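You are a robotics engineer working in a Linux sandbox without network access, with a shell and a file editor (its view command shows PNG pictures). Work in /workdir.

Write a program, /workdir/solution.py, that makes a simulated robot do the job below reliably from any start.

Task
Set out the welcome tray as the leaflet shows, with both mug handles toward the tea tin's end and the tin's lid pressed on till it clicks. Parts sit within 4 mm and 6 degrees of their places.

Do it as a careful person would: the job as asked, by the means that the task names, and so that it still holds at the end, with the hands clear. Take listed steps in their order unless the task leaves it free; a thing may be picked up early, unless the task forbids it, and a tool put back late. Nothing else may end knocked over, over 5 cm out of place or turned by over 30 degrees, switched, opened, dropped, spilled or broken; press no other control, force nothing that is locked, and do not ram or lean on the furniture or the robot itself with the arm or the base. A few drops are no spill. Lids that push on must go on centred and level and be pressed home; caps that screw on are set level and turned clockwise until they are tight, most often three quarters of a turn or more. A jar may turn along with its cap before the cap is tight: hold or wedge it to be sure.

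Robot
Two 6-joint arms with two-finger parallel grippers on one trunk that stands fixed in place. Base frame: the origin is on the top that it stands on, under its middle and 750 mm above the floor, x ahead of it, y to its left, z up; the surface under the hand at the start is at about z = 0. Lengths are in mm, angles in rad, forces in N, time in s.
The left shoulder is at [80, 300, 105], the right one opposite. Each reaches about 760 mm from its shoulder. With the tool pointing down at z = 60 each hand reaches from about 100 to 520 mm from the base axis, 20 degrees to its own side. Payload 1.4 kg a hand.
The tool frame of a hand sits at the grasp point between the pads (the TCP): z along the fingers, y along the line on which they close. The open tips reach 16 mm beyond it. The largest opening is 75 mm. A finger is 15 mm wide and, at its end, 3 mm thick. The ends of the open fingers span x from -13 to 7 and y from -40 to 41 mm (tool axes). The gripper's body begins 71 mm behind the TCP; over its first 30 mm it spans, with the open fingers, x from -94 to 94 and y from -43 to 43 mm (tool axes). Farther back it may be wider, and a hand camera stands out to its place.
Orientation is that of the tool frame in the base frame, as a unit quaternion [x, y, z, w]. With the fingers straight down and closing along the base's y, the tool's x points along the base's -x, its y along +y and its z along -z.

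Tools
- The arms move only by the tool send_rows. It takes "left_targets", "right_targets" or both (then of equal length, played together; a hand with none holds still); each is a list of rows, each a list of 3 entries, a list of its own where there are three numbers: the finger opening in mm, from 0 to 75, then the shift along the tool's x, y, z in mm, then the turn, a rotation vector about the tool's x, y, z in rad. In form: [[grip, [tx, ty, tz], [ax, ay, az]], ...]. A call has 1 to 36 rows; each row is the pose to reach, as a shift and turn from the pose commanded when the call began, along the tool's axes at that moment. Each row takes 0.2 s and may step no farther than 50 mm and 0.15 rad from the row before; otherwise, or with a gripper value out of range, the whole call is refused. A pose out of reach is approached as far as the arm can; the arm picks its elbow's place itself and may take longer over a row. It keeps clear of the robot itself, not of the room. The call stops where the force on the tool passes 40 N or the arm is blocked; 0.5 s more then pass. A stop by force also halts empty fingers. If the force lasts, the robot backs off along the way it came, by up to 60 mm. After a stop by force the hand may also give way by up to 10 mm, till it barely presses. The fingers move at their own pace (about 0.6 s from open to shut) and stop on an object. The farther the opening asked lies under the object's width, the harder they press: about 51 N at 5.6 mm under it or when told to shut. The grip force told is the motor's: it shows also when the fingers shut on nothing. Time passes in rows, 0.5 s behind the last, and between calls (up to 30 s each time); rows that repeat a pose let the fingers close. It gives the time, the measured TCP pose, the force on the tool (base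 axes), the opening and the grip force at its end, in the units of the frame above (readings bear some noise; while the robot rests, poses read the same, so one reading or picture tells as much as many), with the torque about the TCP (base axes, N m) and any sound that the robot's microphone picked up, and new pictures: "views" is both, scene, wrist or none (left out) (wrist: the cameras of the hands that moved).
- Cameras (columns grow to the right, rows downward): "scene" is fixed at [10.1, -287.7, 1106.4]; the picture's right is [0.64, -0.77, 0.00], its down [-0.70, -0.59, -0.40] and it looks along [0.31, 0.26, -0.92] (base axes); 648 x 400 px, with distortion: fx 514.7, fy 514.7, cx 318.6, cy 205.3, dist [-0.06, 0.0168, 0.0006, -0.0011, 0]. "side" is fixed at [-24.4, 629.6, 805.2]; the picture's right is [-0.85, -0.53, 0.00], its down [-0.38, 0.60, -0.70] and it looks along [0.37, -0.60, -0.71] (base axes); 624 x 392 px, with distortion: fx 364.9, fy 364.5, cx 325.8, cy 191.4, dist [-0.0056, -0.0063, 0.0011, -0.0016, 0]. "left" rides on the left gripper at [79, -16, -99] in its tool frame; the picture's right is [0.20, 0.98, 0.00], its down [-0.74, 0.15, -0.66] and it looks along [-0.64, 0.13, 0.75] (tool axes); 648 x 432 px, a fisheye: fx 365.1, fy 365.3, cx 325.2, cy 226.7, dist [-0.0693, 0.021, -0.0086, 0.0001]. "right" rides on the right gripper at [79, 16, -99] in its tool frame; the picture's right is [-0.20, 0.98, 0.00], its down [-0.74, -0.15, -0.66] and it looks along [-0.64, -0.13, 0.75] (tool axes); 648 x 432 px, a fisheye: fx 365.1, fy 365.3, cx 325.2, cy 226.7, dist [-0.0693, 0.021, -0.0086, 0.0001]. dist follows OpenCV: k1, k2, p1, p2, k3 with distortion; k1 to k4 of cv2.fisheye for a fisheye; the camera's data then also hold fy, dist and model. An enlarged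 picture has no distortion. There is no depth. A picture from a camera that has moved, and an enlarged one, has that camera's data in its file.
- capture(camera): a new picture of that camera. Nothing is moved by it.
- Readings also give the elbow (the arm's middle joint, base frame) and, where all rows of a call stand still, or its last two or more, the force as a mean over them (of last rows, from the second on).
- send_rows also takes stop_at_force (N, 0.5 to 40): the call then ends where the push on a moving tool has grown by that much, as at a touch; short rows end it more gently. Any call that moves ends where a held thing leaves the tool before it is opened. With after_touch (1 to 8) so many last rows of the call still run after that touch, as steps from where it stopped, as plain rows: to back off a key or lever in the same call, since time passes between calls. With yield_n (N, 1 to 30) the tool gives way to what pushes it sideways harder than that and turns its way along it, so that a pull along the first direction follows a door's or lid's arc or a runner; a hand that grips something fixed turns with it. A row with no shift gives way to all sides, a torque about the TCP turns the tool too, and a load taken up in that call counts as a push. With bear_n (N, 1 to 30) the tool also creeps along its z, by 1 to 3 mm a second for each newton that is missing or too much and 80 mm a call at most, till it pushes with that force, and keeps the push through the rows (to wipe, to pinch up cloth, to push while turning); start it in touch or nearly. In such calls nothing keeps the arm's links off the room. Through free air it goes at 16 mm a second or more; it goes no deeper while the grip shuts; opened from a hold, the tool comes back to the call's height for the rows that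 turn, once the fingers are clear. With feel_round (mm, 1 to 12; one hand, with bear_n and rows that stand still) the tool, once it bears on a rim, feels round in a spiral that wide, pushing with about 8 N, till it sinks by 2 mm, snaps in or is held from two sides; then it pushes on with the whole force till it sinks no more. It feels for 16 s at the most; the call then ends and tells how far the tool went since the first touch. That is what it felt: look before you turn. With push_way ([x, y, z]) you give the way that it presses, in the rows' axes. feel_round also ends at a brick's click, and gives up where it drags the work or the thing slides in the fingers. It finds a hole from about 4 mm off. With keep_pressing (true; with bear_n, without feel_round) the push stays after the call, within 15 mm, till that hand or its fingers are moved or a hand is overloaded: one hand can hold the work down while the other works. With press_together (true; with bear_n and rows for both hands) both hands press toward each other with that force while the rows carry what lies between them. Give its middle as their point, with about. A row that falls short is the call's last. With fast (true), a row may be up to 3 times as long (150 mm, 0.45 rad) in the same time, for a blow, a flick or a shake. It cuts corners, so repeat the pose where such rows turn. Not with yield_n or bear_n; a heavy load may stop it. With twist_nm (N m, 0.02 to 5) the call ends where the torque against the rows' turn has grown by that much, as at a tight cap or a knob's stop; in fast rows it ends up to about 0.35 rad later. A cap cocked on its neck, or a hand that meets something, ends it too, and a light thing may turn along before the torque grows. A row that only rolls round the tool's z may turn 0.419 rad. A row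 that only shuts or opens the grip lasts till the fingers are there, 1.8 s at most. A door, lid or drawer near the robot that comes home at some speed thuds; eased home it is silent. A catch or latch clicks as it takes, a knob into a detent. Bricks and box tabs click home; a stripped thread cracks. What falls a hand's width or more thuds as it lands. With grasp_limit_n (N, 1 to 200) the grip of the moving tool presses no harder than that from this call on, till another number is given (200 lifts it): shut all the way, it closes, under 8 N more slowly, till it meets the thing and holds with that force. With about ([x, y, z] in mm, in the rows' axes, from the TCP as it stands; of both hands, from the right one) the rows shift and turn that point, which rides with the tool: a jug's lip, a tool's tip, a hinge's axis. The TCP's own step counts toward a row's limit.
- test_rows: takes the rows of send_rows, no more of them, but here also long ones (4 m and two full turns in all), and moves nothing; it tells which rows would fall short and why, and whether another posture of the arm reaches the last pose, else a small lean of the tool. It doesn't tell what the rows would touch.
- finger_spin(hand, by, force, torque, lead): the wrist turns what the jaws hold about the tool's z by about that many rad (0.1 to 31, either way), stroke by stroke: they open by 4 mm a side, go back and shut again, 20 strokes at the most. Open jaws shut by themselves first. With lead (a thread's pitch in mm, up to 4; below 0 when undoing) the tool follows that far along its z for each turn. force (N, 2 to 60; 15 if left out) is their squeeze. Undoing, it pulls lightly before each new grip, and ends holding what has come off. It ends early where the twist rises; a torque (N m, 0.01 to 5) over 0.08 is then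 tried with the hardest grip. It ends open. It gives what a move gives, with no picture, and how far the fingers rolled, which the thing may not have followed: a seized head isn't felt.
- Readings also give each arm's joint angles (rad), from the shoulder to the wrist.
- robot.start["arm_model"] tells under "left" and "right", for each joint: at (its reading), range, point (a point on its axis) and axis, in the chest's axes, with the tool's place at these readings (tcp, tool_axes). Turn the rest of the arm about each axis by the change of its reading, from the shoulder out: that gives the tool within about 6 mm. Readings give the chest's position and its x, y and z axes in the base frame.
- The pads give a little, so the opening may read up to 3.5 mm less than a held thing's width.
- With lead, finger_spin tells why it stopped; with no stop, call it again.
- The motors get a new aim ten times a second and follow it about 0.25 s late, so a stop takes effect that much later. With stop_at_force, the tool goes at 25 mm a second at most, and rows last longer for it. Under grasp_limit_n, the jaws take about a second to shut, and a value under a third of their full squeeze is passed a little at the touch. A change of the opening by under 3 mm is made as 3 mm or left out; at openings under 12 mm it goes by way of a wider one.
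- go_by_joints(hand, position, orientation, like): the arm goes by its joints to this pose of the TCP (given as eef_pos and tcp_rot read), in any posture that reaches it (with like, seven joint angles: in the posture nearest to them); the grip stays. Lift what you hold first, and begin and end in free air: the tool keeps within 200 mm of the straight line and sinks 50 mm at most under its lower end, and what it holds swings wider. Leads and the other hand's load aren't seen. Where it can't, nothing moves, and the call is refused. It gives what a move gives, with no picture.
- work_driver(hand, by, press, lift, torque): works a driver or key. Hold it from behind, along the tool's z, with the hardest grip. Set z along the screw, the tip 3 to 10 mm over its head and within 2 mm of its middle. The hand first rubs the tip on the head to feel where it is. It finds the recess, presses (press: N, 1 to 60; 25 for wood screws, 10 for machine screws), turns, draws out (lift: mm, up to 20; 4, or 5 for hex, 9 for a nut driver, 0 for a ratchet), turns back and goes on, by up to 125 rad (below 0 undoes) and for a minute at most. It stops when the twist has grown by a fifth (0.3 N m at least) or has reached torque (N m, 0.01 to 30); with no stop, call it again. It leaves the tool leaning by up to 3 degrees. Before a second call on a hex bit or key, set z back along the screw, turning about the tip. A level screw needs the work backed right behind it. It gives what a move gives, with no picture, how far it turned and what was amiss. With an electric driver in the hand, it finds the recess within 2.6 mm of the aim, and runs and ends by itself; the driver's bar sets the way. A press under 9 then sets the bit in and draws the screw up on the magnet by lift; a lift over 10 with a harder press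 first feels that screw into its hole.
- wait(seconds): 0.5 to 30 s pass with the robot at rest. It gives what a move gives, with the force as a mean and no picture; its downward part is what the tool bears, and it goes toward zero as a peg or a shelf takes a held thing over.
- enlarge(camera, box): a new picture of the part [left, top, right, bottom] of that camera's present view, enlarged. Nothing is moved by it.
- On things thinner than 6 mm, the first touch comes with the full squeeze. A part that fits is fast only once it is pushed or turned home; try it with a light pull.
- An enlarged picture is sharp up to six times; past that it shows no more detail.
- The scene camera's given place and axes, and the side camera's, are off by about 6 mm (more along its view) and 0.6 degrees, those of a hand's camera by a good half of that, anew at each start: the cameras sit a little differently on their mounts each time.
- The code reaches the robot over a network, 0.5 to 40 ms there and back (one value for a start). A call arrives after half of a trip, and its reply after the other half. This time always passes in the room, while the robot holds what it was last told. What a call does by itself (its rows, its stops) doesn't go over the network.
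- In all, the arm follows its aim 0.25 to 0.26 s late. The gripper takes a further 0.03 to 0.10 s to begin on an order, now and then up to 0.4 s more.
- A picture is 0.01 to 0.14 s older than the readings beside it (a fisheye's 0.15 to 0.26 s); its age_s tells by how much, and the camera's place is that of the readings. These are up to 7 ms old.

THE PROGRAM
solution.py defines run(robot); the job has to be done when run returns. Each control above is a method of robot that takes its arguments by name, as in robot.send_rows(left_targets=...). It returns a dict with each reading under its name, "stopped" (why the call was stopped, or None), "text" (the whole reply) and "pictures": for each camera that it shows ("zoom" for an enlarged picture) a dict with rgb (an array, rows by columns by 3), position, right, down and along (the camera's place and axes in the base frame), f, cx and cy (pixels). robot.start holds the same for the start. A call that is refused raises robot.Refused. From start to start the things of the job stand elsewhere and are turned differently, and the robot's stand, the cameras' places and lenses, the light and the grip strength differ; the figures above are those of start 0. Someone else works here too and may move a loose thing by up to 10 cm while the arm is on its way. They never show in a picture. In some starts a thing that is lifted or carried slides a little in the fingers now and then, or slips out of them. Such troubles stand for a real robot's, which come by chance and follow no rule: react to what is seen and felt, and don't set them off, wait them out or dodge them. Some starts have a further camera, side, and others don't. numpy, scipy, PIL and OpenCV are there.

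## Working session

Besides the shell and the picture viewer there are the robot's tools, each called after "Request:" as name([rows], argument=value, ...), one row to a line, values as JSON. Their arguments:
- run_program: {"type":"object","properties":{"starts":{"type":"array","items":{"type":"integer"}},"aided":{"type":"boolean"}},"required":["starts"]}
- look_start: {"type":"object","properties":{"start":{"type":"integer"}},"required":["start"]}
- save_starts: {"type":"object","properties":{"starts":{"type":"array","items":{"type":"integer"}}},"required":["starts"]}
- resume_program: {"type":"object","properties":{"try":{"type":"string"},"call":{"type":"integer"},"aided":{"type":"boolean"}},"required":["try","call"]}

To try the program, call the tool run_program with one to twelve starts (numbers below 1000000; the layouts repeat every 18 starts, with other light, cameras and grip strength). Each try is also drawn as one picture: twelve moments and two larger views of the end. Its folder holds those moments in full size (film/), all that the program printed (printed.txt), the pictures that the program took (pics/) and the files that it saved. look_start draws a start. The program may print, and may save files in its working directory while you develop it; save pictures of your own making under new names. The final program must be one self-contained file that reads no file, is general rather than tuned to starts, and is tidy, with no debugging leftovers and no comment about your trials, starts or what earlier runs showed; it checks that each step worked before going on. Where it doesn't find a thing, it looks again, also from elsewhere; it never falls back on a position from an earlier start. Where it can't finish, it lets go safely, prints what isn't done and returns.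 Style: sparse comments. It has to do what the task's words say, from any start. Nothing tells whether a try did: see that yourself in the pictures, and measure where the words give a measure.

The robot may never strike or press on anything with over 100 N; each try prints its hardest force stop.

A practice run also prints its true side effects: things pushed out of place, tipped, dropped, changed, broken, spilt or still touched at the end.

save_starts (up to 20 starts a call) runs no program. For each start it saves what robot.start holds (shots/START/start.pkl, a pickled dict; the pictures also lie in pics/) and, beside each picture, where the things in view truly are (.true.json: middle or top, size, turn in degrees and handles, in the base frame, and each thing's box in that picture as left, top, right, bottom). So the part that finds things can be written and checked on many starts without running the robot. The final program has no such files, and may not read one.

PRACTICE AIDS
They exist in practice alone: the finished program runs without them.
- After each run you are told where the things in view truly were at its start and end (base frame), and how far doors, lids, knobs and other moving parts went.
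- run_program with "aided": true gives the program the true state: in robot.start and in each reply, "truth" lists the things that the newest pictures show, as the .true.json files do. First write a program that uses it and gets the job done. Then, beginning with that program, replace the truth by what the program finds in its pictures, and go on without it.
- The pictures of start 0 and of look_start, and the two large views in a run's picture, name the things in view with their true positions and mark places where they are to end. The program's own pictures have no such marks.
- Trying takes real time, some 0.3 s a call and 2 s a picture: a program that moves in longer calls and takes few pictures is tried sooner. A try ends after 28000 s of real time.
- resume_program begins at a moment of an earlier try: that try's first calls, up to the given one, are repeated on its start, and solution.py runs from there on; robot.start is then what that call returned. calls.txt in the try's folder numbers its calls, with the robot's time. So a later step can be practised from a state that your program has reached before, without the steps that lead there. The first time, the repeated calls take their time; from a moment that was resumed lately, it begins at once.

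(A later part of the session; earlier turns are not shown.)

```bash
cd /workdir && ls && wc -l src/*.py && cat src/a_geometry.py src/b_shapes.py
```

```text
build.sh
dev
mont.py
pics
runs
shots
solution.py
src
start0
v
  128 src/a_geometry.py
  226 src/b_shapes.py
  365 src/c_sight.py
  106 src/d_arm.py
  297 src/e_cell.py
  133 src/f_plan.py
   84 src/g_job.py
   28 src/z_debug.py
 1367 total
"""Sets out the welcome tray: bottles, tea tin and its lid, mugs, infusers and their lids.

Known shapes are fitted to the edges in the pictures. One Kalman filter holds the places of the
things together with the errors of arms and cameras. Lengths are in mm, poses are 4 x 4 matrices.
"""
import itertools

import cv2
import numpy as np
from scipy.linalg import block_diag
from scipy.spatial import ConvexHull, cKDTree
from scipy.spatial.transform import Rotation

DEG = np.pi / 180
X, Y, Z = 0, 1, 2
DOWN = np.diag([-1.0, 1.0, -1.0, 1.0])
norm = np.linalg.norm
rng = np.random.default_rng(0)


class Trouble(Exception):
    """A step did not work out; it may be tried again."""


# ---------------------------------------------------------------- poses

def unit(v):
    return v / (norm(v, axis=-1, keepdims=True) + 1e-9)


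def shift(x=0.0, y=0.0, z=0.0):
    T = np.zeros(np.broadcast(x, y, z).shape + (4, 4)) + np.eye(4)
    T[..., 0, 3], T[..., 1, 3], T[..., 2, 3] = x, y, z
    return T


def turn(axis, angle):
    T = np.zeros(np.shape(angle) + (4, 4)) + np.eye(4)
    i, j = (axis + 1) % 3, (axis + 2) % 3
    T[..., i, i] = T[..., j, j] = np.cos(angle)
    T[..., j, i], T[..., i, j] = np.sin(angle), -np.sin(angle)
    return T


def frame(rotation, position):
    T = shift(*np.moveaxis(np.asarray(position, float), -1, 0))
    T[..., :3, :3] = rotation
    return T


def screw(d):
    """The pose of a shift d[:3] and a rotation vector d[3:]."""
    angle = norm(d[..., 3:], axis=-1)[..., None, None] + 1e-12
    K = np.cross(np.eye(3), d[..., None, 3:]) / angle
    return frame(np.eye(3) + np.sin(angle) * K + (1 - np.cos(angle)) * K @ K, d[..., :3])


def unscrew(T):
    v = Rotation.from_matrix(T[..., :3, :3].reshape(-1, 3, 3)).as_rotvec()
    return np.concatenate([T[..., :3, 3], v.reshape(T.shape[:-2] + (3,))], -1)


def inverse(T):
    R = np.swapaxes(T[..., :3, :3], -1, -2)
    return frame(R, -(R @ T[..., :3, 3:])[..., 0])


def apply(T, points):
    if np.ndim(points) == 1:
        return T[..., :3, :3] @ points + T[..., :3, 3]
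    return points @ np.swapaxes(T[..., :3, :3], -1, -2) + T[..., None, :3, 3]


def lean(T):
    return np.arccos(np.clip(T[..., 2, 2], -1, 1))


def heading(T):
    return np.arctan2(T[..., 1, 0], T[..., 0, 0])


def grid(*axes):
    return np.stack(np.meshgrid(*axes, indexing='ij'), -1).reshape(-1, len(axes)).astype(float)


# ---------------------------------------------------------------- kinematics

CHAIN = [((0, 0, 0), Z), ((20, 0, 0), Y), ((0, 0, 264), Y), ((-60, 0, 245), Y), ((0, 0, 74), X), ((0, 0, 0), Z)]
FLANGE = shift(44, 0, 166.26)
FOREARM, CRANK = np.hypot(245, 60), np.arctan2(60, 245)
LOW = np.array([-2.58, -1.535, CRANK + 0.25, -1.535, -1.535, -2.059])
HIGH = np.array([2.58, 2.059, 3.054, 1.535, 1.535, 2.059])


def links(side, q):
    """The frames of the six joints and of the tool; side is 1 for the left arm, -1 for the right."""
    T, frames = shift(60, 300 * side, 105), []
    for k, (offset, axis) in enumerate(CHAIN):
        T = T @ shift(*offset) @ turn(axis, q[..., k])
        frames.append(T)
    return frames + [T @ FLANGE]


def joints(side, T):
    """Inverse kinematics; an unreachable pose gives a stretched elbow, which is beyond the limits."""
    W = shift(-60, -300 * side, -105) @ T @ inverse(FLANGE)
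    base = np.arctan2(W[..., 1, 3], W[..., 0, 3])
    M = turn(Z, -base) @ W
    swing = -np.arcsin(np.clip(M[..., 1, 2], -1, 1))
    pitch = np.arctan2(M[..., 0, 2], M[..., 2, 2]) % (2 * np.pi)
    roll = heading(turn(X, -swing) @ turn(Y, -pitch) @ M)
    r, z = M[..., 0, 3] - 20 - 74 * np.sin(pitch), M[..., 2, 3] - 74 * np.cos(pitch)
    bend = np.arccos(np.clip((r * r + z * z - 264 ** 2 - FOREARM ** 2) / (2 * 264 * FOREARM), -1, 1))
    shoulder = np.arctan2(r, z) - np.arctan2(FOREARM * np.sin(bend), 264 + FOREARM * np.cos(bend))
    return np.stack([base, shoulder, bend + CRANK, pitch - shoulder - bend - CRANK, swing, roll], -1)


def leeway(q):
    return np.minimum(q - LOW, HIGH - q).min(-1)


def torques(frames, point, force):
    """The joint torques (N m) of a force (N) that acts at a point of the hand."""
    F = np.stack(frames[:6], -3)
    axes = np.stack([T[..., :3, axis] for T, (_, axis) in zip(frames, CHAIN)], -2)
    return (np.cross(point[..., None, :] - F[..., :3, 3], force) * axes).sum(-1) / 1000


# ---------------------------------------------------------------- shapes

def box(low, high):
    return grid(*zip(low, high))


def outline(a, b, z, weight=1.0):
    c = [(a, b, z), (-a, b, z), (-a, -b, z), (a, -b, z)]
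    return [(c[i - 1], c[i], weight) for i in range(4)]


def hull_hides(planes, points, rays, lengths, grow=0.0):
    depth, rate = points @ planes[:, :3].T + planes[:, 3] - grow, rays @ planes[:, :3].T + 1e-12
    t = -depth / rate
    enter, leave = np.where(rate < 0, t, 0).max(1), np.where(rate > 0, t, np.inf).min(1)
    return np.maximum(enter, 0) < np.minimum(leave, lengths)


def lathe_hides(profile, points, rays, lengths):
    (x, y, z), (dx, dy, dz) = points.T[:, :, None], rays.T[:, :, None]
    (r0, z0), (r1, z1) = profile[:-1, :2].T, profile[1:, :2].T
    flat = z0 == z1
    slope = (r1 - r0) / np.where(flat, 1, z1 - z0)
    with np.errstate(all='ignore'):
        t = (z0 - z) / dz
        r = np.hypot(x + t * dx, y + t * dy)
        hit = flat & (t > 1) & (t < lengths[:, None]) & ((r - r0) * (r - r1) < 0)
        m = r0 + slope * (z - z0)
        a, b = dx * dx + dy * dy - (slope * dz) ** 2, x * dx + y * dy - m * slope * dz
        root = np.sqrt(b * b - a * (x * x + y * y - m * m))
        for t in ((-b - root) / a, (-b + root) / a):
            hit |= ~flat & (t > 1) & (t < lengths[:, None]) & ((z + t * dz - z0) * (z + t * dz - z1) <= 0)
    return hit.any(1)


class Shape:
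    """What a thing looks like and the room it takes.

    lathes: (centre, profile), the profile in rows of radius, height and weight of the edge there
    paint: (colour, points on the surface); on a round thing they face its x axis
    solids: blocks as centre, half sizes and a radius round their upright edges
    rests: the poses in which it can lie on a level top
    """

    def __init__(self, lathes=(), lines=(), hulls=(), tube=None, paint=(), solids=(), rests=(np.eye(4),)):
        self.lathes = [(np.array(c, float), np.array(p, float)) for c, p in lathes]
        self.hulls = [np.unique(ConvexHull(h).equations.round(6), axis=0) for h in hulls]
        self.tube, self.rests, self.solids = tube, rests, np.array(solids, float).reshape(-1, 7)
        self.round = len(lathes) == 1
        self.symmetric = self.round and tube is None
        self.paint = [(colour, np.array(points, float)) for colour, points in paint]
        rows = []
        for centre, profile in self.lathes:
            for r, z, weight in profile[profile[:, 2] > 0]:
                a = np.linspace(0, 2 * np.pi, int(24 + 1.3 * r), endpoint=False)
                ring = np.c_[np.cos(a), np.sin(a), 0 * a] * r
                rows.append(np.c_[centre + ring + [0, 0, z], np.cross([0, 0, a[1]], ring), weight + 0 * a])
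        self.fixed = np.vstack(rows + [self.stroke(*line) for line in lines])
        low, high = self.fixed[:, :3].min(0), self.fixed[:, :3].max(0)
        self.middle, self.size = (low + high) / 2, high - low
        self.reach = norm(self.size) / 2 + (0 if tube is None else 15)
        self.skin = np.array([(x + p * np.sign(np.cos(a)) + r * np.cos(a), y + q * np.sign(np.sin(a)) + r * np.sin(a), z + dz)
                              for x, y, z, p, q, h, r in self.solids for a in np.arange(12) * np.pi / 6
                              for dz in np.linspace(-h, h, 2 + int(h / 18))])
        self.sketches = None

    @staticmethod
    def stroke(a, b, weight):
        a, step = np.array(a, float), np.subtract(b, a)
        n = int(min(norm(step) / 2.5 + 1, 45))
        return np.c_[a + np.outer(np.arange(n) + 0.5, step / n), np.tile(np.r_[step / n, weight], (n, 1))]

    def edges(self, eye):
        """The edges seen from eye, in rows of point, tangent and weight."""
        rows = [self.fixed]
        for centre, profile in self.lathes:
            e = eye - centre
            for (r0, z0, _), (r1, z1, _) in zip(profile[:-1], profile[1:]):
                if z1 - z0 > 2.5:
                    c = (r0 + (r1 - r0) / (z1 - z0) * (e[2] - z0)) / (np.hypot(e[0], e[1]) + 1e-9)
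                    for a in np.arctan2(e[1], e[0]) + np.array([-1, 1]) * np.arccos(c) if abs(c) < 0.97 else ():
                        out = np.array([np.cos(a), np.sin(a), 0])
                        rows.append(self.stroke(centre + r0 * out + [0, 0, z0], centre + r1 * out + [0, 0, z1], 1))
        if self.tube is not None:
            path, radius = self.tube
            mid, step = (path[1:] + path[:-1]) / 2, np.diff(path, axis=0)
            across = unit(np.cross(step, eye - mid)) * radius
            rows += [np.c_[mid + sign * across, step, np.ones(len(mid))] for sign in (-1, 1)]
        rows = np.vstack(rows)
        return rows[~self.hides(rows[:, :3], eye)]

    def hides(self, points, eye):
        lengths = norm(eye - points, axis=1)
        rays = (eye - points) / lengths[:, None]
        hidden = np.zeros(len(points), bool)
        for centre, profile in self.lathes:
            top = profile[:, 1].max()
            miss = norm(np.cross(centre + [0, 0, top / 2] - points, rays), axis=1)
            near = miss < np.hypot(profile[:, 0].max(), top / 2)
            if near.any():
                hidden[near] |= lathe_hides(profile, points[near] - centre, rays[near], lengths[near])
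        for planes in self.hulls:
            hidden |= hull_hides(planes, points, rays, lengths, -0.1)
        return hidden

    def sketch(self, poses, eye):
        """Poses turned to face the eye, and for each a few of the edges that show from there."""
        if self.sketches is None:
            angles = (np.arange(12) + 0.5) * np.pi / 12 if self.round else [0]
            self.sketches = []
            for a in angles:
                rows = self.edges(self.middle + 400 * np.array([np.sin(a), 0, np.cos(a)]))
                if self.round:
                    rows = rows[np.hypot(rows[:, 0], rows[:, 1]) < self.size[0] / 2 + 1]
                share = np.cumsum(rows[:, 6] * norm(rows[:, 3:6], axis=1))
                self.sketches.append(rows[np.searchsorted(share, (np.arange(80) + 0.5) / 80 * share[-1]), :6])
            self.sketches = np.array(self.sketches)
        if not self.round:
            return poses, np.zeros(len(poses), int)
        e = unit(apply(inverse(poses), eye) - self.middle)
        return poses @ turn(Z, np.arctan2(e[:, 1], e[:, 0])), (np.arccos(e[:, 2]) * 11.999 / np.pi).astype(int)

    def distance(self, points):
        """Signed distance from points in the thing's own frame."""
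        best = np.inf
        for x, y, z, a, b, h, r in self.solids:
            u, v = np.abs(points[..., 0] - x) - a, np.abs(points[..., 1] - y) - b
            side = np.hypot(np.maximum(u, 0), np.maximum(v, 0)) + np.minimum(np.maximum(u, v), 0) - r
            top = np.abs(points[..., 2] - z) - h
            outside = np.hypot(np.maximum(side, 0), np.maximum(top, 0))
            best = np.minimum(best, outside + np.minimum(np.maximum(side, top), 0))
        return best


def drum(radius, bottom, top, x=0, y=0):
    return x, y, (bottom + top) / 2, 0, 0, (top - bottom) / 2, radius


def face(*spots, spread=(-0.7, 0, 0.7)):
    return [(r * np.cos(a), r * np.sin(a), z) for r, z in spots for a in spread]


def turned(profile, **more):
    return Shape([((0, 0, 0), profile)], **more)


def lying(radius, tilt=90):
    return shift(z=radius) @ turn(Y, tilt * DEG)


ALL_ROUND = np.arange(6) * np.pi / 3
UPRIGHT = np.eye(4)
TRAY_FLOOR, BOARD_TOP = 10, 8
RINGS = {'bottle': [(-60, 52), (60, 52)], 'mug': [(0, -42), (-120, -42)], 'tin': [(125, -42)]}
BORES = {'bottle': 28.4, 'mug': 35.4, 'tin': 27.4}
HANDLE = np.array([(x, 0, 73) for x in (36, 40, 44)]
                  + [(48.2 + 10 * np.sin(a), 0, 63 + 10 * np.cos(a)) for a in np.linspace(0, np.pi / 2, 5)]
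                  + [(58.2, 0, z) for z in np.linspace(59.8, 43.8, 6)]
                  + [(48.2 + 10 * np.cos(a), 0, 40.6 - 10 * np.sin(a)) for a in np.linspace(0, np.pi / 2, 5)]
                  + [(x, 0, 30.6) for x in (44, 40, 36)])

SHAPES = {
    'tray': Shape(
        [((x, y, 0), [(r + 4.8, 10, .5), (r + 4.8, 21.2, 1), (r + 1.3, 21.2, 1), (r, 18.1, 1), (r, 10, .5)])
         for kind, r in BORES.items() for x, y in RINGS[kind]],
        outline(178, 98, 22) + outline(172.7, 92.7, 22) + outline(178, 98, 4) + outline(172.7, 92.7, 10, .5),
        [box((-178, -98, 0), (178, -92.7, 22)), box((-178, 92.7, 0), (178, 98, 22)),
         box((-178, -98, 0), (-172.7, 98, 22)), box((172.7, -98, 0), (178, 98, 22))],
        paint=[('wood', [(-145, 60, 10), (0, 60, 10), (145, 60, 10), (-60, -50, 10), (65, -50, 10)])],
        solids=[(0, 0, 5, 178, 98, 5, 0)] + [(0, 95.3 * s, 11, 178, 2.7, 11, 0) for s in (-1, 1)]
        + [(175.3 * s, 0, 11, 2.7, 98, 11, 0) for s in (-1, 1)]
        + [drum(r + 4.8, 0, 21.2, x, y) for kind, r in BORES.items() for x, y in RINGS[kind]]),
    'board': Shape(
        (), outline(99.4, 134.4, 8) + outline(99.4, 134.4, 1.7), [box((-99.4, -134.4, 1.7), (99.4, 134.4, 8))],
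        paint=[('pine', grid((-85, 0, 85), (-120, -40, 40, 120), [8]))], solids=[(0, 0, 4, 100, 135, 4, 0)]),
    'leaflet': Shape(
        (), outline(148.5, 210, 0), paint=[('grey', grid((-135, 0, 135), (-195, -100, 0, 100, 195), [0]))],
        solids=[(0, 0, -30, 150, 210, 31, 0)], rests=[shift(z=134) @ turn(Y, -59 * DEG)]),
    'bottle': turned(
        [(0, 0, 0), (22, 0, .5), (26.6, 3.3, .5), (26.6, 104.3, 0), (11.6, 145, 0), (11.6, 150, 0), (13.5, 150, 1),
         (13.5, 164, 1), (0, 164, 0)],
        paint=[('green', face((26.6, 14), (26.6, 96), (23, 114), (17, 130)))],
        solids=[drum(27, 0, 112), drum(22, 112, 130), drum(14.5, 130, 164)],
        rests=[UPRIGHT, lying(27), lying(27, 80)]),
    'tin': turned(
        [(0, 0, 0), (23.9, 0, .5), (25.4, 2, .5), (25.4, 60.3, 1), (23.7, 60.3, .5), (23.7, 68, .5), (22.2, 70, 1),
         (0, 70, 0)],
        paint=[('red', face((25.4, 15), (25.4, 32), (25.4, 50))), ('grey', face((12, 70)))],
        solids=[drum(26, 0, 70)], rests=[UPRIGHT, lying(26)]),
    'tin lid': turned(
        [(0, 0, 0), (27.2, 0, 1), (27.2, 13.5, 1), (26.1, 15, .5), (0, 15, 0)],
        paint=[('red', face((20, 15), (8, 15), spread=ALL_ROUND) + face((27.2, 7)))], solids=[drum(27.5, 0, 15)]),
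    'mug': turned(
        [(0, 0, 0), (30.2, 0, .5), (34.1, 5.6, .5), (34.1, 74, 1), (34.1, 79, 1), (34.1, 83.5, 1), (32.6, 85, 0),
         (30.4, 84, 1), (30.4, 5, 0), (0, 5, 0)], tube=(HANDLE, 4),
        paint=[('grey', face((34, 20), (34, 45), (34, 64)) + face((15, 85), spread=ALL_ROUND))],
        solids=[drum(34, 0, 85), (46, 0, 52, 12, 0, 25, 4.5)], rests=[UPRIGHT, lying(34)]),
    'infuser': turned(
        [(0, 0, 0), (22.9, 0, .5), (26.9, 4, .5), (26.9, 55, 0), (33, 55, 1), (33, 58.1, 1), (27.1, 58.1, .5),
         (27.1, 69, 1), (24.3, 68, 1), (24.3, 3, 0), (0, 3, 0)],
        paint=[('grey', face((27, 15), (27, 40), (27, 63)) + face((12, 69), spread=ALL_ROUND))],
        solids=[drum(27, 0, 69), drum(33, 55, 58)], rests=[UPRIGHT, lying(27, 83)]),
    'infuser lid': turned(
        [(0, 0, 0), (20.5, 0, .5), (23.8, 3.1, 0), (23.8, 6.3, 0), (28.9, 6.3, 1), (28.9, 9.2, 1), (6.8, 14.2, .5),
         (8.6, 17.7, 0), (8.6, 29.2, .5), (6.5, 31, 1), (0, 31, 0)],
        paint=[('teal', face((24, 10), (15, 12), spread=ALL_ROUND) + face((8.6, 23)))],
        solids=[drum(29, 0, 12), drum(9, 12, 31)]),
}

# A finger in the tool's axes, with y counted outward from its gripping face.
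KNUCKLE = [(7.7, 0, -13), (-28, 0, -13), (7.7, 7, -13), (-28, 6, -13)]
FINGER = [np.array(KNUCKLE + [(7.6, 0, 16), (-3, 0, 16), (7.6, 2.5, 16), (-3, 2.5, 16)], float),
          np.array(KNUCKLE + [(7, 24, -50), (7, 24, -68), (7, 3, -68), (-72, 3, -54), (-72, 3, -68),
                              (-72, 16, -54), (-72, 16, -68)], float)]
FINGER_HULLS = [ConvexHull(h).equations for h in FINGER]
FINGER_SKIN = np.unique(np.round([a + (b - a) * t for h in FINGER for a, b in itertools.combinations(h, 2)
                                  if a[0] == b[0] or (a[0] < 0) == (b[0] < 0) or a[2] == b[2]
                                  for t in np.linspace(0, 1, 2 + int(norm(b - a) / 22))]), axis=0)
FINGER_SKIN = FINGER_SKIN[np.unique(FINGER_SKIN // [12, 5, 12], axis=0, return_index=True)[1]]
PALM = ConvexHull(box((-90, -52, -100), (14, 52, -66))).equations
PALM_BALLS = np.c_[grid((-76, -52, -28, -3), (-42, -14, 14, 42), [-86]), np.full(16, 18)]
OPEN_JAWS = Shape(lines=[(np.multiply(a, [1, s, 1]), np.multiply(b, [1, s, 1]), w) for s in (-1, 1) for a, b, w in (
    ((-6.9, 36.8, 10), (-48, 39.5, -34.6), 1), ((7.6, 40.4, 11), (7.8, 44.5, -13), 1),
    ((7.8, 44.5, -13), (6.9, 60.85, -49.9), 1), ((7.6, 36.7, 8), (7.2, 40.8, -55), .5))])
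```

```bash
cd /workdir && cat src/c_sight.py src/d_arm.py
```

```text
# ---------------------------------------------------------------- estimation

class Filter:
    """An iterated Kalman filter. Functions of the state take a batch of states."""

    def __init__(self):
        self.x, self.P = np.zeros(0), np.zeros((0, 0))

    def add(self, sigmas):
        span = slice(len(self.x), len(self.x) + len(sigmas))
        self.x, self.P = np.pad(self.x, (0, len(sigmas))), np.pad(self.P, (0, len(sigmas)))
        self.loosen(span, sigmas)
        return span

    def loosen(self, span, sigmas, keep=1.0):
        self.x[span] *= keep
        self.P[span] *= keep
        self.P[:, span] *= keep
        self.P[span, span] += np.diag(np.square(sigmas))

    def linearise(self, f, x):
        values = f(np.vstack([x, x + 1e-4 * np.eye(len(x))]))
        return values[0], (values[1:] - values[0]).T / 1e-4

    def update(self, f, noise):
        """Takes in that f(state) is zero but for noise of this covariance."""
        x = self.x
        for _ in range(2):
            value, J = self.linearise(f, x)
            gain = np.linalg.solve(J @ self.P @ J.T + noise, J @ self.P).T
            x = self.x + gain @ (J @ (x - self.x) - value)
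        P = self.P - gain @ J @ self.P
        self.x, self.P = x, (P + P.T) / 2


def doubt(mm, degrees):
    return np.r_[np.ones(3) * mm, np.ones(3) * degrees * DEG]


class Thing:
    """Anything with an estimated pose. It rides on its parent: a hand, or the thing it sits in."""

    def __init__(self, kalman, kind, shape=None):
        self.kalman, self.kind, self.shape = kalman, kind, shape
        self.span, self.anchor, self.parent, self.known = kalman.add(np.zeros(6)), np.eye(4), None, False

    def pose(self, x=None):
        x = self.kalman.x if x is None else x
        T = self.anchor @ screw(x[..., self.span])
        return T if self.parent is None else self.parent.pose(x) @ T

    def put(self, pose, sigmas, parent=None):
        self.parent, self.known = parent, True
        self.anchor = pose if parent is None else inverse(parent.pose()) @ pose
        self.loosen(sigmas, 0)

    def loosen(self, sigmas, keep=1.0):
        spin = not (self.shape and self.shape.symmetric)
        self.kalman.loosen(self.span, sigmas * [1, 1, 1, 1, 1, spin], keep)

    def middle(self):
        return apply(self.pose(), self.shape.middle)

    def rides_on(self, other):
        return self is other or (isinstance(self.parent, Thing) and self.parent.rides_on(other)) \
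            or self.parent is other


# ---------------------------------------------------------------- pictures

COLOURS = {'red': (0, 17, .36, 1), 'wood': (18, 22, .2, 1), 'pine': (38, 12, .2, .7), 'green': (135, 36, .25, 1),
           'teal': (182, 20, .36, 1), 'grey': (0, 999, -1, .27)}     # hue, its leeway, least and most saturation


def picture_pose(picture):
    u, _, v = np.linalg.svd(np.column_stack([picture['right'], picture['down'], picture['along']]))
    return frame(u @ v, picture['position'])


def lookup(image, pixels):
    flat = pixels.reshape(-1, 2).astype(np.float32)
    padded = np.pad(flat, ((0, -len(flat) % 1024), (0, 0))).reshape(-1, 1024, 2)
    values = cv2.remap(image, padded, None, cv2.INTER_LINEAR).reshape(padded.size // 2, -1)
    return values[:len(flat)].reshape(pixels.shape[:-1] + image.shape[2:])


class Lens:
    def __init__(self, picture):
        self.f = np.array([picture['f'], picture.get('fy', picture['f'])], float)
        self.c = np.array([picture['cx'], picture['cy']], float)
        self.fisheye = picture.get('model') == 'fisheye'
        self.k = np.array(picture.get('dist', np.zeros(5)), float)
        self.size = np.array(picture['rgb'].shape[1::-1])

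    def project(self, points):
        x, y, z, k = points[..., 0], points[..., 1], points[..., 2], self.k
        if self.fisheye:
            r = np.hypot(x, y) + 1e-9
            t = np.arctan2(r, z)
            s = np.minimum(t * t, 1.6)
            g = t * (1 + s * (k[0] + s * (k[1] + s * (k[2] + s * k[3])))) / r
            u, v = x * g, y * g
        else:
            x, y = x / np.maximum(z, 1e-3), y / np.maximum(z, 1e-3)
            s = np.minimum(x * x + y * y, 2)
            g = 1 + s * (k[0] + s * (k[1] + s * k[4]))
            u, v = x * g + 2 * k[2] * x * y + k[3] * (s + 2 * x * x), y * g + k[2] * (s + 2 * y * y) + 2 * k[3] * x * y
        return np.stack([u, v], -1) * self.f + self.c

    def rays(self, pixels):
        K = np.array([[self.f[0], 0, self.c[0]], [0, self.f[1], self.c[1]], [0, 0, 1]])
        undistort = cv2.fisheye.undistortPoints if self.fisheye else cv2.undistortPoints
        return unit(np.c_[undistort(pixels[:, None].astype(float), K, self.k)[:, 0], np.ones(len(pixels))])

    def shows(self, pixels, border=4):
        return ((pixels > border) & (pixels < self.size - 1 - border)).all(-1)


class View(Lens):
    """A picture, with the camera that took it and the postures of the arms at that time."""

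    def __init__(self, picture, camera, postures):
        super().__init__(picture)
        self.camera, self.postures, self.frozen = camera, postures, None
        self.rgb = picture['rgb'].astype(np.float32) / 255
        lab = cv2.GaussianBlur(cv2.cvtColor(self.rgb, cv2.COLOR_RGB2Lab), (0, 0), 0.7)
        self.gx, self.gy = cv2.Scharr(lab, -1, 1, 0) / 32, cv2.Scharr(lab, -1, 0, 1) / 32
        self.maps = {}

    def pose(self, x=None):
        return self.camera.pose(x) if self.frozen is None else self.frozen

    def grain(self, blur):
        """The direction of the edges as cosine and sine of its double angle, blurred by so many pixels."""
        level = int(round(2 * np.log2(max(blur, 0.7))))
        if level not in self.maps:
            xx, yy, xy = (self.gx ** 2).sum(-1), (self.gy ** 2).sum(-1), (self.gx * self.gy).sum(-1)
            field = np.dstack([xx - yy, 2 * xy]) / (xx + yy + 4)[..., None]
            self.maps[level] = cv2.GaussianBlur(field, (0, 0), 2 ** (level / 2))
        return self.maps[level]

    def colour(self, name):
        if name not in self.maps:
            hue, leeway_, least, most = COLOURS[name]
            h, s, _ = cv2.split(cv2.cvtColor(cv2.GaussianBlur(self.rgb, (0, 0), 1), cv2.COLOR_RGB2HSV))
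            inside = np.minimum((leeway_ - np.abs((h - hue + 180) % 360 - 180)) / 8,
                                np.minimum(s - least, most + 0.05 - s) / 0.1)
            self.maps[name] = np.clip(inside + 0.5, 0, 1).astype(np.float32)
        return self.maps[name]

    def robot_hides(self, points):
        eye = self.pose()[:3, 3]
        return np.any([arm.hides(points, eye, *posture) for arm, posture in self.postures.items()], 0)

    def free(self, pixels):
        """Which pixels are in the picture and not covered by the robot."""
        if 'free' not in self.maps:
            cells = np.ceil(self.size / 6).astype(int)
            far = apply(self.pose(), 3000 * self.rays(6 * grid(range(cells[0]), range(cells[1])) + 2.5))
            self.maps['free'] = (~self.robot_hides(far)).reshape(cells).T.astype(np.float32)
        return lookup(self.maps['free'], (pixels - 2.5) / 6) > 0.7


def alignment(grain, tangents):
    x, y = tangents[..., 0], tangents[..., 1]
    return -(grain[..., 0] * (x * x - y * y) + grain[..., 1] * 2 * x * y) / (x * x + y * y + 1e-9)


class Sight:
    """The visible edges of one thing in one view. Its errors are a screw in the thing's own frame."""

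    def __init__(self, view, thing, others):
        self.view, self.thing, self.camera = view, thing, view.pose()
        self.others = [(o.shape, inverse(o.pose())) for o in others if o is not thing]
        self.expected = inverse(self.camera) @ thing.pose()
        self.sample(np.zeros(6))

    def sample(self, error):
        T = self.expected @ screw(error)
        rows = self.thing.shape.edges(inverse(T)[:3, 3])
        rows = rows[self.view.shows(self.view.project(apply(T, rows[:, :3])))]
        if len(rows) and self.thing.shape is not OPEN_JAWS:
            points, eye = apply(self.camera @ T, rows[:, :3]), self.camera[:3, 3]
            hidden = self.view.robot_hides(points)
            for shape, back in self.others:
                local, source = apply(back, points), apply(back, eye)
                if norm(np.cross(shape.middle - local, unit(source - local)), axis=1).min() < shape.reach:
                    hidden |= shape.hides(local, source)
            rows = rows[~hidden]
        self.rows = rows
        self.lay(error)

    def lay(self, error):
        T, points = self.expected @ screw(error), self.rows[:, :3]
        pixels = self.view.project(apply(T, points + 0.05 * np.eye(4, 3, -1)[:, None]))
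        slopes = (pixels[1:] - pixels[0]).transpose(1, 2, 0) / 0.05
        self.pixels, self.tangents = pixels[0], np.einsum('nij,nj->ni', slopes, self.rows[:, 3:6])
        self.normals = unit(self.tangents[:, ::-1] * [-1, 1])
        self.weights = self.rows[:, 6] * np.minimum(norm(self.tangents, axis=1) / 4, 1)
        self.motion = np.concatenate([slopes, np.cross(points[:, None], slopes)], 2)
        self.across = np.einsum('ni,nij->nj', self.normals, self.motion)

    def match(self, sigma):
        """For each edge point the offset to the nearest like edge in the picture, and how good that is."""
        d = np.arange(-np.ceil(2.5 * sigma) - 1, np.ceil(2.5 * sigma) + 1.1, 0.5)
        pixels = self.pixels[:, None] + self.normals[:, None] * d[:, None]
        gx, gy, (nx, ny) = lookup(self.view.gx, pixels), lookup(self.view.gy, pixels), self.normals.T[..., None, None]
        a, b = ((gx * nx + gy * ny) ** 2).sum(-1), ((gx * ny - gy * nx) ** 2).sum(-1)
        g = np.sqrt(a)
        good = np.clip((a - 4 * b) / (a + b + 1), 0, 1) * np.sqrt(np.minimum(g / 4, 1))
        good *= np.exp(-0.5 * (d / sigma) ** 2)
        good[:, 1:-1] *= (g[:, 1:-1] >= g[:, :-2]) & (g[:, 1:-1] > g[:, 2:])
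        i, j = np.arange(len(g)), good[:, 1:-1].argmax(1) + 1
        bow = np.minimum(g[i, j - 1] - 2 * g[i, j] + g[i, j + 1], -1e-6)
        return d[j] + np.clip(0.25 * (g[i, j - 1] - g[i, j + 1]) / bow, -0.5, 0.5), good[i, j]

    def gap(self, x):
        return unscrew(inverse(self.expected) @ inverse(self.view.pose(x)) @ self.thing.pose(x))

    def noise(self):
        """What the shape's own inexactness leaves open, most along the line of sight."""
        sight = inverse(self.expected)[:3, 3] - self.thing.shape.middle
        noise = np.diag(np.square(doubt(0.25, 15 / self.thing.shape.reach)))
        noise[:3, :3] += np.outer(sight, sight) * (0.3 / self.thing.shape.reach) ** 2
        return noise if self.view.frozen is None else noise + np.diag(np.square(doubt(1.2, 0.3)))


class Fit:
    """Fits a thing to its edges in some views, within what the filter thinks possible."""

    def __init__(self, thing, views, others):
        self.kalman, self.quality, self.support = thing.kalman, 0.0, 0.0
        self.sights = [s for s in (Sight(v, thing, others) for v in views) if s.weights.sum() > 12]
        if not self.sights:
            return
        self.spans = [slice(6 * k, 6 * k + 6) for k in range(len(self.sights))]
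        J = self.kalman.linearise(self.gaps, self.kalman.x)[1]
        self.noise = block_diag(*[s.noise() for s in self.sights])
        self.prior = J @ self.kalman.P @ J.T + self.noise
        self.stiffness = np.linalg.inv(self.prior)
        _, self.quality, self.support, self.error, self.H, self.g = max(
            (self.refine(e) for e in self.guesses()), key=lambda result: result[0])

    def gaps(self, x):
        return np.concatenate([s.gap(x) for s in self.sights], -1)

    def guesses(self):
        """A random search from coarse to fine where the thing may be more than a few pixels off."""
        metric = block_diag(*[s.across.T @ s.across / len(s.across) for s in self.sights]) / len(self.sights)
        spread = np.sqrt(np.trace(metric @ self.prior))
        best = np.zeros((1, len(metric)))
        if spread < 2.5:
            return best
        picks = [rng.choice(len(s.weights), 40 + 160 // len(self.sights), p=s.weights / s.weights.sum())
                 for s in self.sights]
        blur, cover, count = max(spread / 6, 2), self.prior * 1.5, 2500
        while blur > 0.9:
            errors = best[rng.integers(len(best), size=count)]
            errors = np.vstack([best, errors + rng.normal(size=errors.shape) @ np.linalg.cholesky(cover).T])
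            score = -0.002 / blur * ((errors @ self.stiffness) * errors).sum(1)
            for s, span, k in zip(self.sights, self.spans, picks):
                pixels = s.pixels[k] + (errors[:, span] @ s.motion[k].reshape(-1, 6).T).reshape(len(errors), -1, 2)
                score += alignment(lookup(s.view.grain(blur), pixels), s.tangents[k]).mean(1) / len(self.sights)
            best = errors[np.argsort(-score)[:30]]
            cover, count = np.linalg.inv(self.stiffness * 4 + metric * 4 / blur ** 2), 900
            blur *= 0.65
        chosen = [best[0]]
        for e in [np.zeros(len(metric)), *best]:
            if len(chosen) < 3 and all((e - c) @ metric @ (e - c) > 4 for c in chosen):
                chosen.append(e)
        return chosen

    def refine(self, error):
        for step, sigma in enumerate((2.5, 2, 1.5, 1.2, 1, 1)):
            H, g, found, total = np.zeros_like(self.prior), np.zeros(len(error)), 0, 0
            for s, span in zip(self.sights, self.spans):
                s.sample(error[span]) if step in (0, 3) and error.any() else s.lay(error[span])
                if len(s.rows):
                    offset, good = s.match(sigma)
                    w = s.weights * good / (0.5 + 0.5 * sigma ** 2)
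                    H[span, span] = s.across.T @ (s.across * w[:, None])
                    g[span] = s.across.T @ (w * offset) + H[span, span] @ error[span]
                    found, total = found + s.weights @ good, total + s.weights.sum()
            error = np.linalg.solve(H + self.stiffness, g)
        quality = found / (total + 5)
        return quality - 0.002 * error @ self.stiffness @ error / len(self.sights), quality, total, error, H, g

    def commit(self):
        strengths, axes = np.linalg.eigh(self.H)
        keep = strengths > 1e-4
        L = np.sqrt(strengths[keep])[:, None] * axes[:, keep].T
        seen = axes[:, keep].T @ self.g / np.sqrt(strengths[keep])
        self.kalman.update(lambda x: self.gaps(x) @ L.T - seen, np.eye(len(L)) + L @ self.noise @ L.T)


def rate(shape, poses, views, blur=None):
    """How well each pose fits the colours, or with a blur (mm) the edges, over all views that show it."""
    total, count = np.zeros(len(poses)), np.full(len(poses), 0.3)
    for view in views:
        camera = view.pose()
        middles = apply(inverse(camera) @ poses, shape.middle)
        inside = np.nonzero(view.shows(view.project(middles), -60))[0]
        if not len(inside):
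            continue
        facing, kinds = shape.sketch(poses[inside], camera[:3, 3])
        T = inverse(camera) @ facing
        if blur is None:
            pixels = [view.project(apply(T, points)) for _, points in shape.paint]
            values = np.hstack([lookup(view.colour(name), p) for (name, _), p in zip(shape.paint, pixels)])
            pixels = np.hstack(pixels)
        else:
            rows = shape.sketches[kinds]
            pixels = view.project(apply(T, rows[..., :3]))
            tangents = view.project(apply(T, rows[..., :3] + unit(rows[..., 3:]))) - pixels
            width = blur * view.f[0] / np.median(norm(middles[inside], axis=1))
            values = alignment(lookup(view.grain(width), pixels), tangents) * np.sqrt(max(width, 1))
        free = view.free(pixels)
        total[inside] += (values * free).mean(1)
        count[inside] += free.mean(1)
    return total / count


def search(shape, views, area, rests, taken=()):
    """Likely poses of a shape whose middle is within area (x and y from, x and y to), the best first."""
    step = 6 if shape.round else 14
    centred, found = shift(*-shape.middle), []
    spots = grid(np.arange(area[0], area[2], step), np.arange(area[1], area[3], step))
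    for rest in rests:
        yaws = np.zeros(1) if shape.round and rest is UPRIGHT else np.arange(0, 360, 12 if shape.round else 6) * DEG
        base = turn(Z, yaws) @ frame(rest[:3, :3], [0, 0, apply(rest, shape.middle)[2]]) @ centred
        sparse = spots if len(yaws) == 1 else spots[rng.random(len(spots)) < 0.5]
        at = shift(*sparse.T, 6 if shape.round else 0)
        at = at[rate(shape, at @ base[0], views) > 0.1]
        poses = (at[:, None] @ base).reshape(-1, 4, 4)
        for other in taken:
            poses = poses[other.shape.distance(apply(inverse(other.pose()) @ poses, shape.middle)) > shape.size.min() / 3 + 60 * (not shape.round)]
        paint = rate(shape, poses, views)
        order = np.argsort(-paint)[:8000]
        order = order[paint[order] > 0.3]
        if not len(order):
            continue
        poses = poses[order]
        poses = distinct(shape, poses[np.argsort(-paint[order] * rate(shape, poses, views, step * 0.45))[:1500]], 10)
        wobble = np.array([1, 1, 0.8, 2 / shape.reach, 2 / shape.reach, 0]) if shape.round else \
            np.array([1, 1, 0, 0, 0, 1 / shape.reach])
        for blur in step * np.array([0.45, 0.33, 0.25, 0.17]):
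            d = rng.normal(size=(len(poses), 100, 6)) * wobble * blur * (np.arange(100) > 0)[:, None]
            middles = shift(*apply(poses, shape.middle).T)[:, None]
            tries = (middles @ screw(d) @ inverse(middles) @ poses[:, None]).reshape(-1, 4, 4)
            score = (rate(shape, tries, views) * rate(shape, tries, views, blur)).reshape(len(poses), -1)
            poses = tries.reshape(len(poses), -1, 4, 4)[np.arange(len(poses)), score.argmax(1)]
        found += zip(score.max(1), poses)
    return distinct(shape, np.array([T for _, T in sorted(found, key=lambda f: -f[0])]).reshape(-1, 4, 4), 8, 10)


def distinct(shape, poses, count, apart=16):
    marks = apply(poses, shape.middle + np.diag(shape.size / 2)[2:] if shape.round else shape.middle + np.diag(shape.size / 4))
    marks = np.concatenate([marks, apply(poses, shape.middle)[:, None]], 1)
    chosen, left = [], np.ones(len(poses), bool)
    while left.any() and len(chosen) < count:
        chosen.append(left.argmax())
        left &= norm(marks - marks[chosen[-1]], axis=-1).max(1) > apart
    return poses[chosen]


# ---------------------------------------------------------------- the arms

STIFFNESS = np.array([80, 80, 80, 10, 10, 10.0])                   # N m per rad
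FRICTION = np.array([2, 4, 4, 2.5, 3, 3.5]) / 1000                  # rad by which a joint stops short
SLACK = doubt(0.8, 0.2)
GRAVITY = np.array([0, 0, -1.0])


class Arm:
    """An arm whose true pose follows from its readings, joint offsets, sag, stand and a drifting slack."""

    def __init__(self, name, kalman, start):
        self.name, self.side, self.kalman = name, 1 if name == 'left' else -1, kalman
        self.offsets = kalman.add(np.array([1, 1, 1, 2.5, 2, 2]) * DEG)
        self.give = kalman.add(np.array([0, 0.1, 0.15, 0.6, 0.6, 0.3]) * DEG)
        self.stand, self.slack = kalman.add([6, 6, 4]), kalman.add(SLACK)
        self.held, self.weight, self.views = None, 0.0, []
        self.read(start)
        self.aim, self.target, self.grip = self.q, self.q, 75
        self.lead, self.way, self.force = np.zeros(6), np.zeros(6), np.zeros(3)
        self.lens, self.camera, self.jaws = Lens(start['pictures'][name]), Thing(kalman, name), Thing(kalman, 'jaws', OPEN_JAWS)
        mount = inverse(links(self.side, self.q)[-1]) @ picture_pose(start['pictures'][name])
        self.camera.put(self.pose() @ mount, doubt(3.5, 0.3), self)
        self.jaws.put(self.pose(), doubt(0, 0), self)
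        stick = np.linspace([-5, mount[1, 3], -108], mount[:3, 3] + [3, 0, -4], 6)
        self.balls = np.vstack([np.c_[stick, [9, 9, 9, 9, 9, 19]], [(-44, 0, -120, 34), (-44, 0, -166, 42)]])

    def read(self, reply):
        rotation = Rotation.from_quat(reply[self.name + '_tcp_rot']).as_matrix()
        self.q = joints(self.side, frame(rotation, reply[self.name + '_eef_pos']))
        self.width = reply[self.name + '_width']

    def frames(self, q, x=None):
        x = self.kalman.x if x is None else x
        F = links(self.side, q)
        sag = torques(F, apply(F[6], np.array([-44, 0, -110.0])), 7 * GRAVITY) \
            + torques(F, F[6][..., :3, 3], self.weight * GRAVITY) \
            + torques(F, F[3][..., :3, 3], 11 * GRAVITY)
        stand = shift(*np.moveaxis(x[..., self.stand], -1, 0))
        F = [stand @ T for T in links(self.side, q + x[..., self.offsets] + x[..., self.give] * sag)]
        return F[:6] + [F[6] @ screw(x[..., self.slack])]

    def pose(self, x=None):
        return self.frames(self.q, x)[6]

    def solve(self, T):
        """The joint readings at which the tool truly is at T."""
        q = target = joints(self.side, T)
        for _ in range(2):
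            q = q + target - joints(self.side, self.frames(q)[6])
        return np.where(leeway(target)[..., None] > -0.1, q, target)

    def spheres(self, F):
        """Centres and radii of balls that cover the arm up to the palm."""
        bones = [(F[1], [(0, 0, z, 45) for z in (0, 65, 130, 195, 264)]),
                 (F[2], [(-60, 0, z, 40) for z in (20, 75, 130, 185, 245)]), (F[3], [(0, 0, 40, 40)]), (F[6], self.balls)]
        bones = [(T, np.array(rows, float)) for T, rows in bones]
        return np.concatenate([apply(T, b[:, :3]) for T, b in bones], -2), np.concatenate([b[:, 3] for _, b in bones])

    def bulk(self, q, opening):
        """Balls and points that cover the whole arm and its fingers."""
        F = self.frames(q)
        centres, radii = self.spheres(F)
        finger = FINGER_SKIN + [0, opening / 2, 0]
        hand = np.vstack([PALM_BALLS[:, :3], finger, finger * [1, -1, 1]])
        return np.concatenate([centres, apply(F[6], hand)], -2), np.r_[radii, PALM_BALLS[:, 3], np.zeros(2 * len(finger))]

    def hides(self, points, eye, q, opening):
        F = self.frames(q)
        lengths = norm(eye - points, axis=1)
        rays = (eye - points) / lengths[:, None]
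        centres, radii = self.spheres(F)
        outside = norm(centres - eye, axis=1) > radii + 15
        to = centres[outside] - points[:, None]
        along = np.clip((to * rays[:, None]).sum(-1), 0, lengths[:, None])
        hidden = (norm(to - along[..., None] * rays[:, None], axis=-1) < radii[outside]).any(1)
        points, rays = apply(inverse(F[6]), points), rays @ F[6][:3, :3]
        hidden |= hull_hides(PALM, points, rays, lengths, 2)
        for flip, planes in itertools.product(([1, 1, 1], [1, -1, 1]), FINGER_HULLS):
            hidden |= hull_hides(planes, points * flip - [0, opening / 2, 0], rays * flip, lengths, 1.5)
        return hidden

    def moved(self, by):
        """Pictures taken so far keep their place, and the slack is partly new."""
        keep = np.exp(-by / 0.4)
        self.kalman.loosen(self.slack, SLACK * np.sqrt(1.06 - keep ** 2), keep)

    def freeze(self):
        for view in self.views:
            view.frozen = view.pose()
        self.views = []

    def rows(self, path, forces):
        """Rows that take the readings along path, against friction, while the tool exerts these forces."""
        rows, back, last = [], inverse(links(self.side, self.aim)[6]), self.target
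        for q, force in zip(path, forces):
            self.way = np.clip(self.way + (q - last) / 0.0015, -1, 1)
            F = links(self.side, q)
            self.aim = q + self.lead + FRICTION * self.way + torques(F, F[6][:3, 3], force) / STIFFNESS
            d = unscrew(back @ links(self.side, self.aim)[6])
            rows.append([float(self.grip), d[:3].tolist(), d[3:].tolist()])
            last = q
        self.target, self.force = last, forces[-1]
        return rows
```

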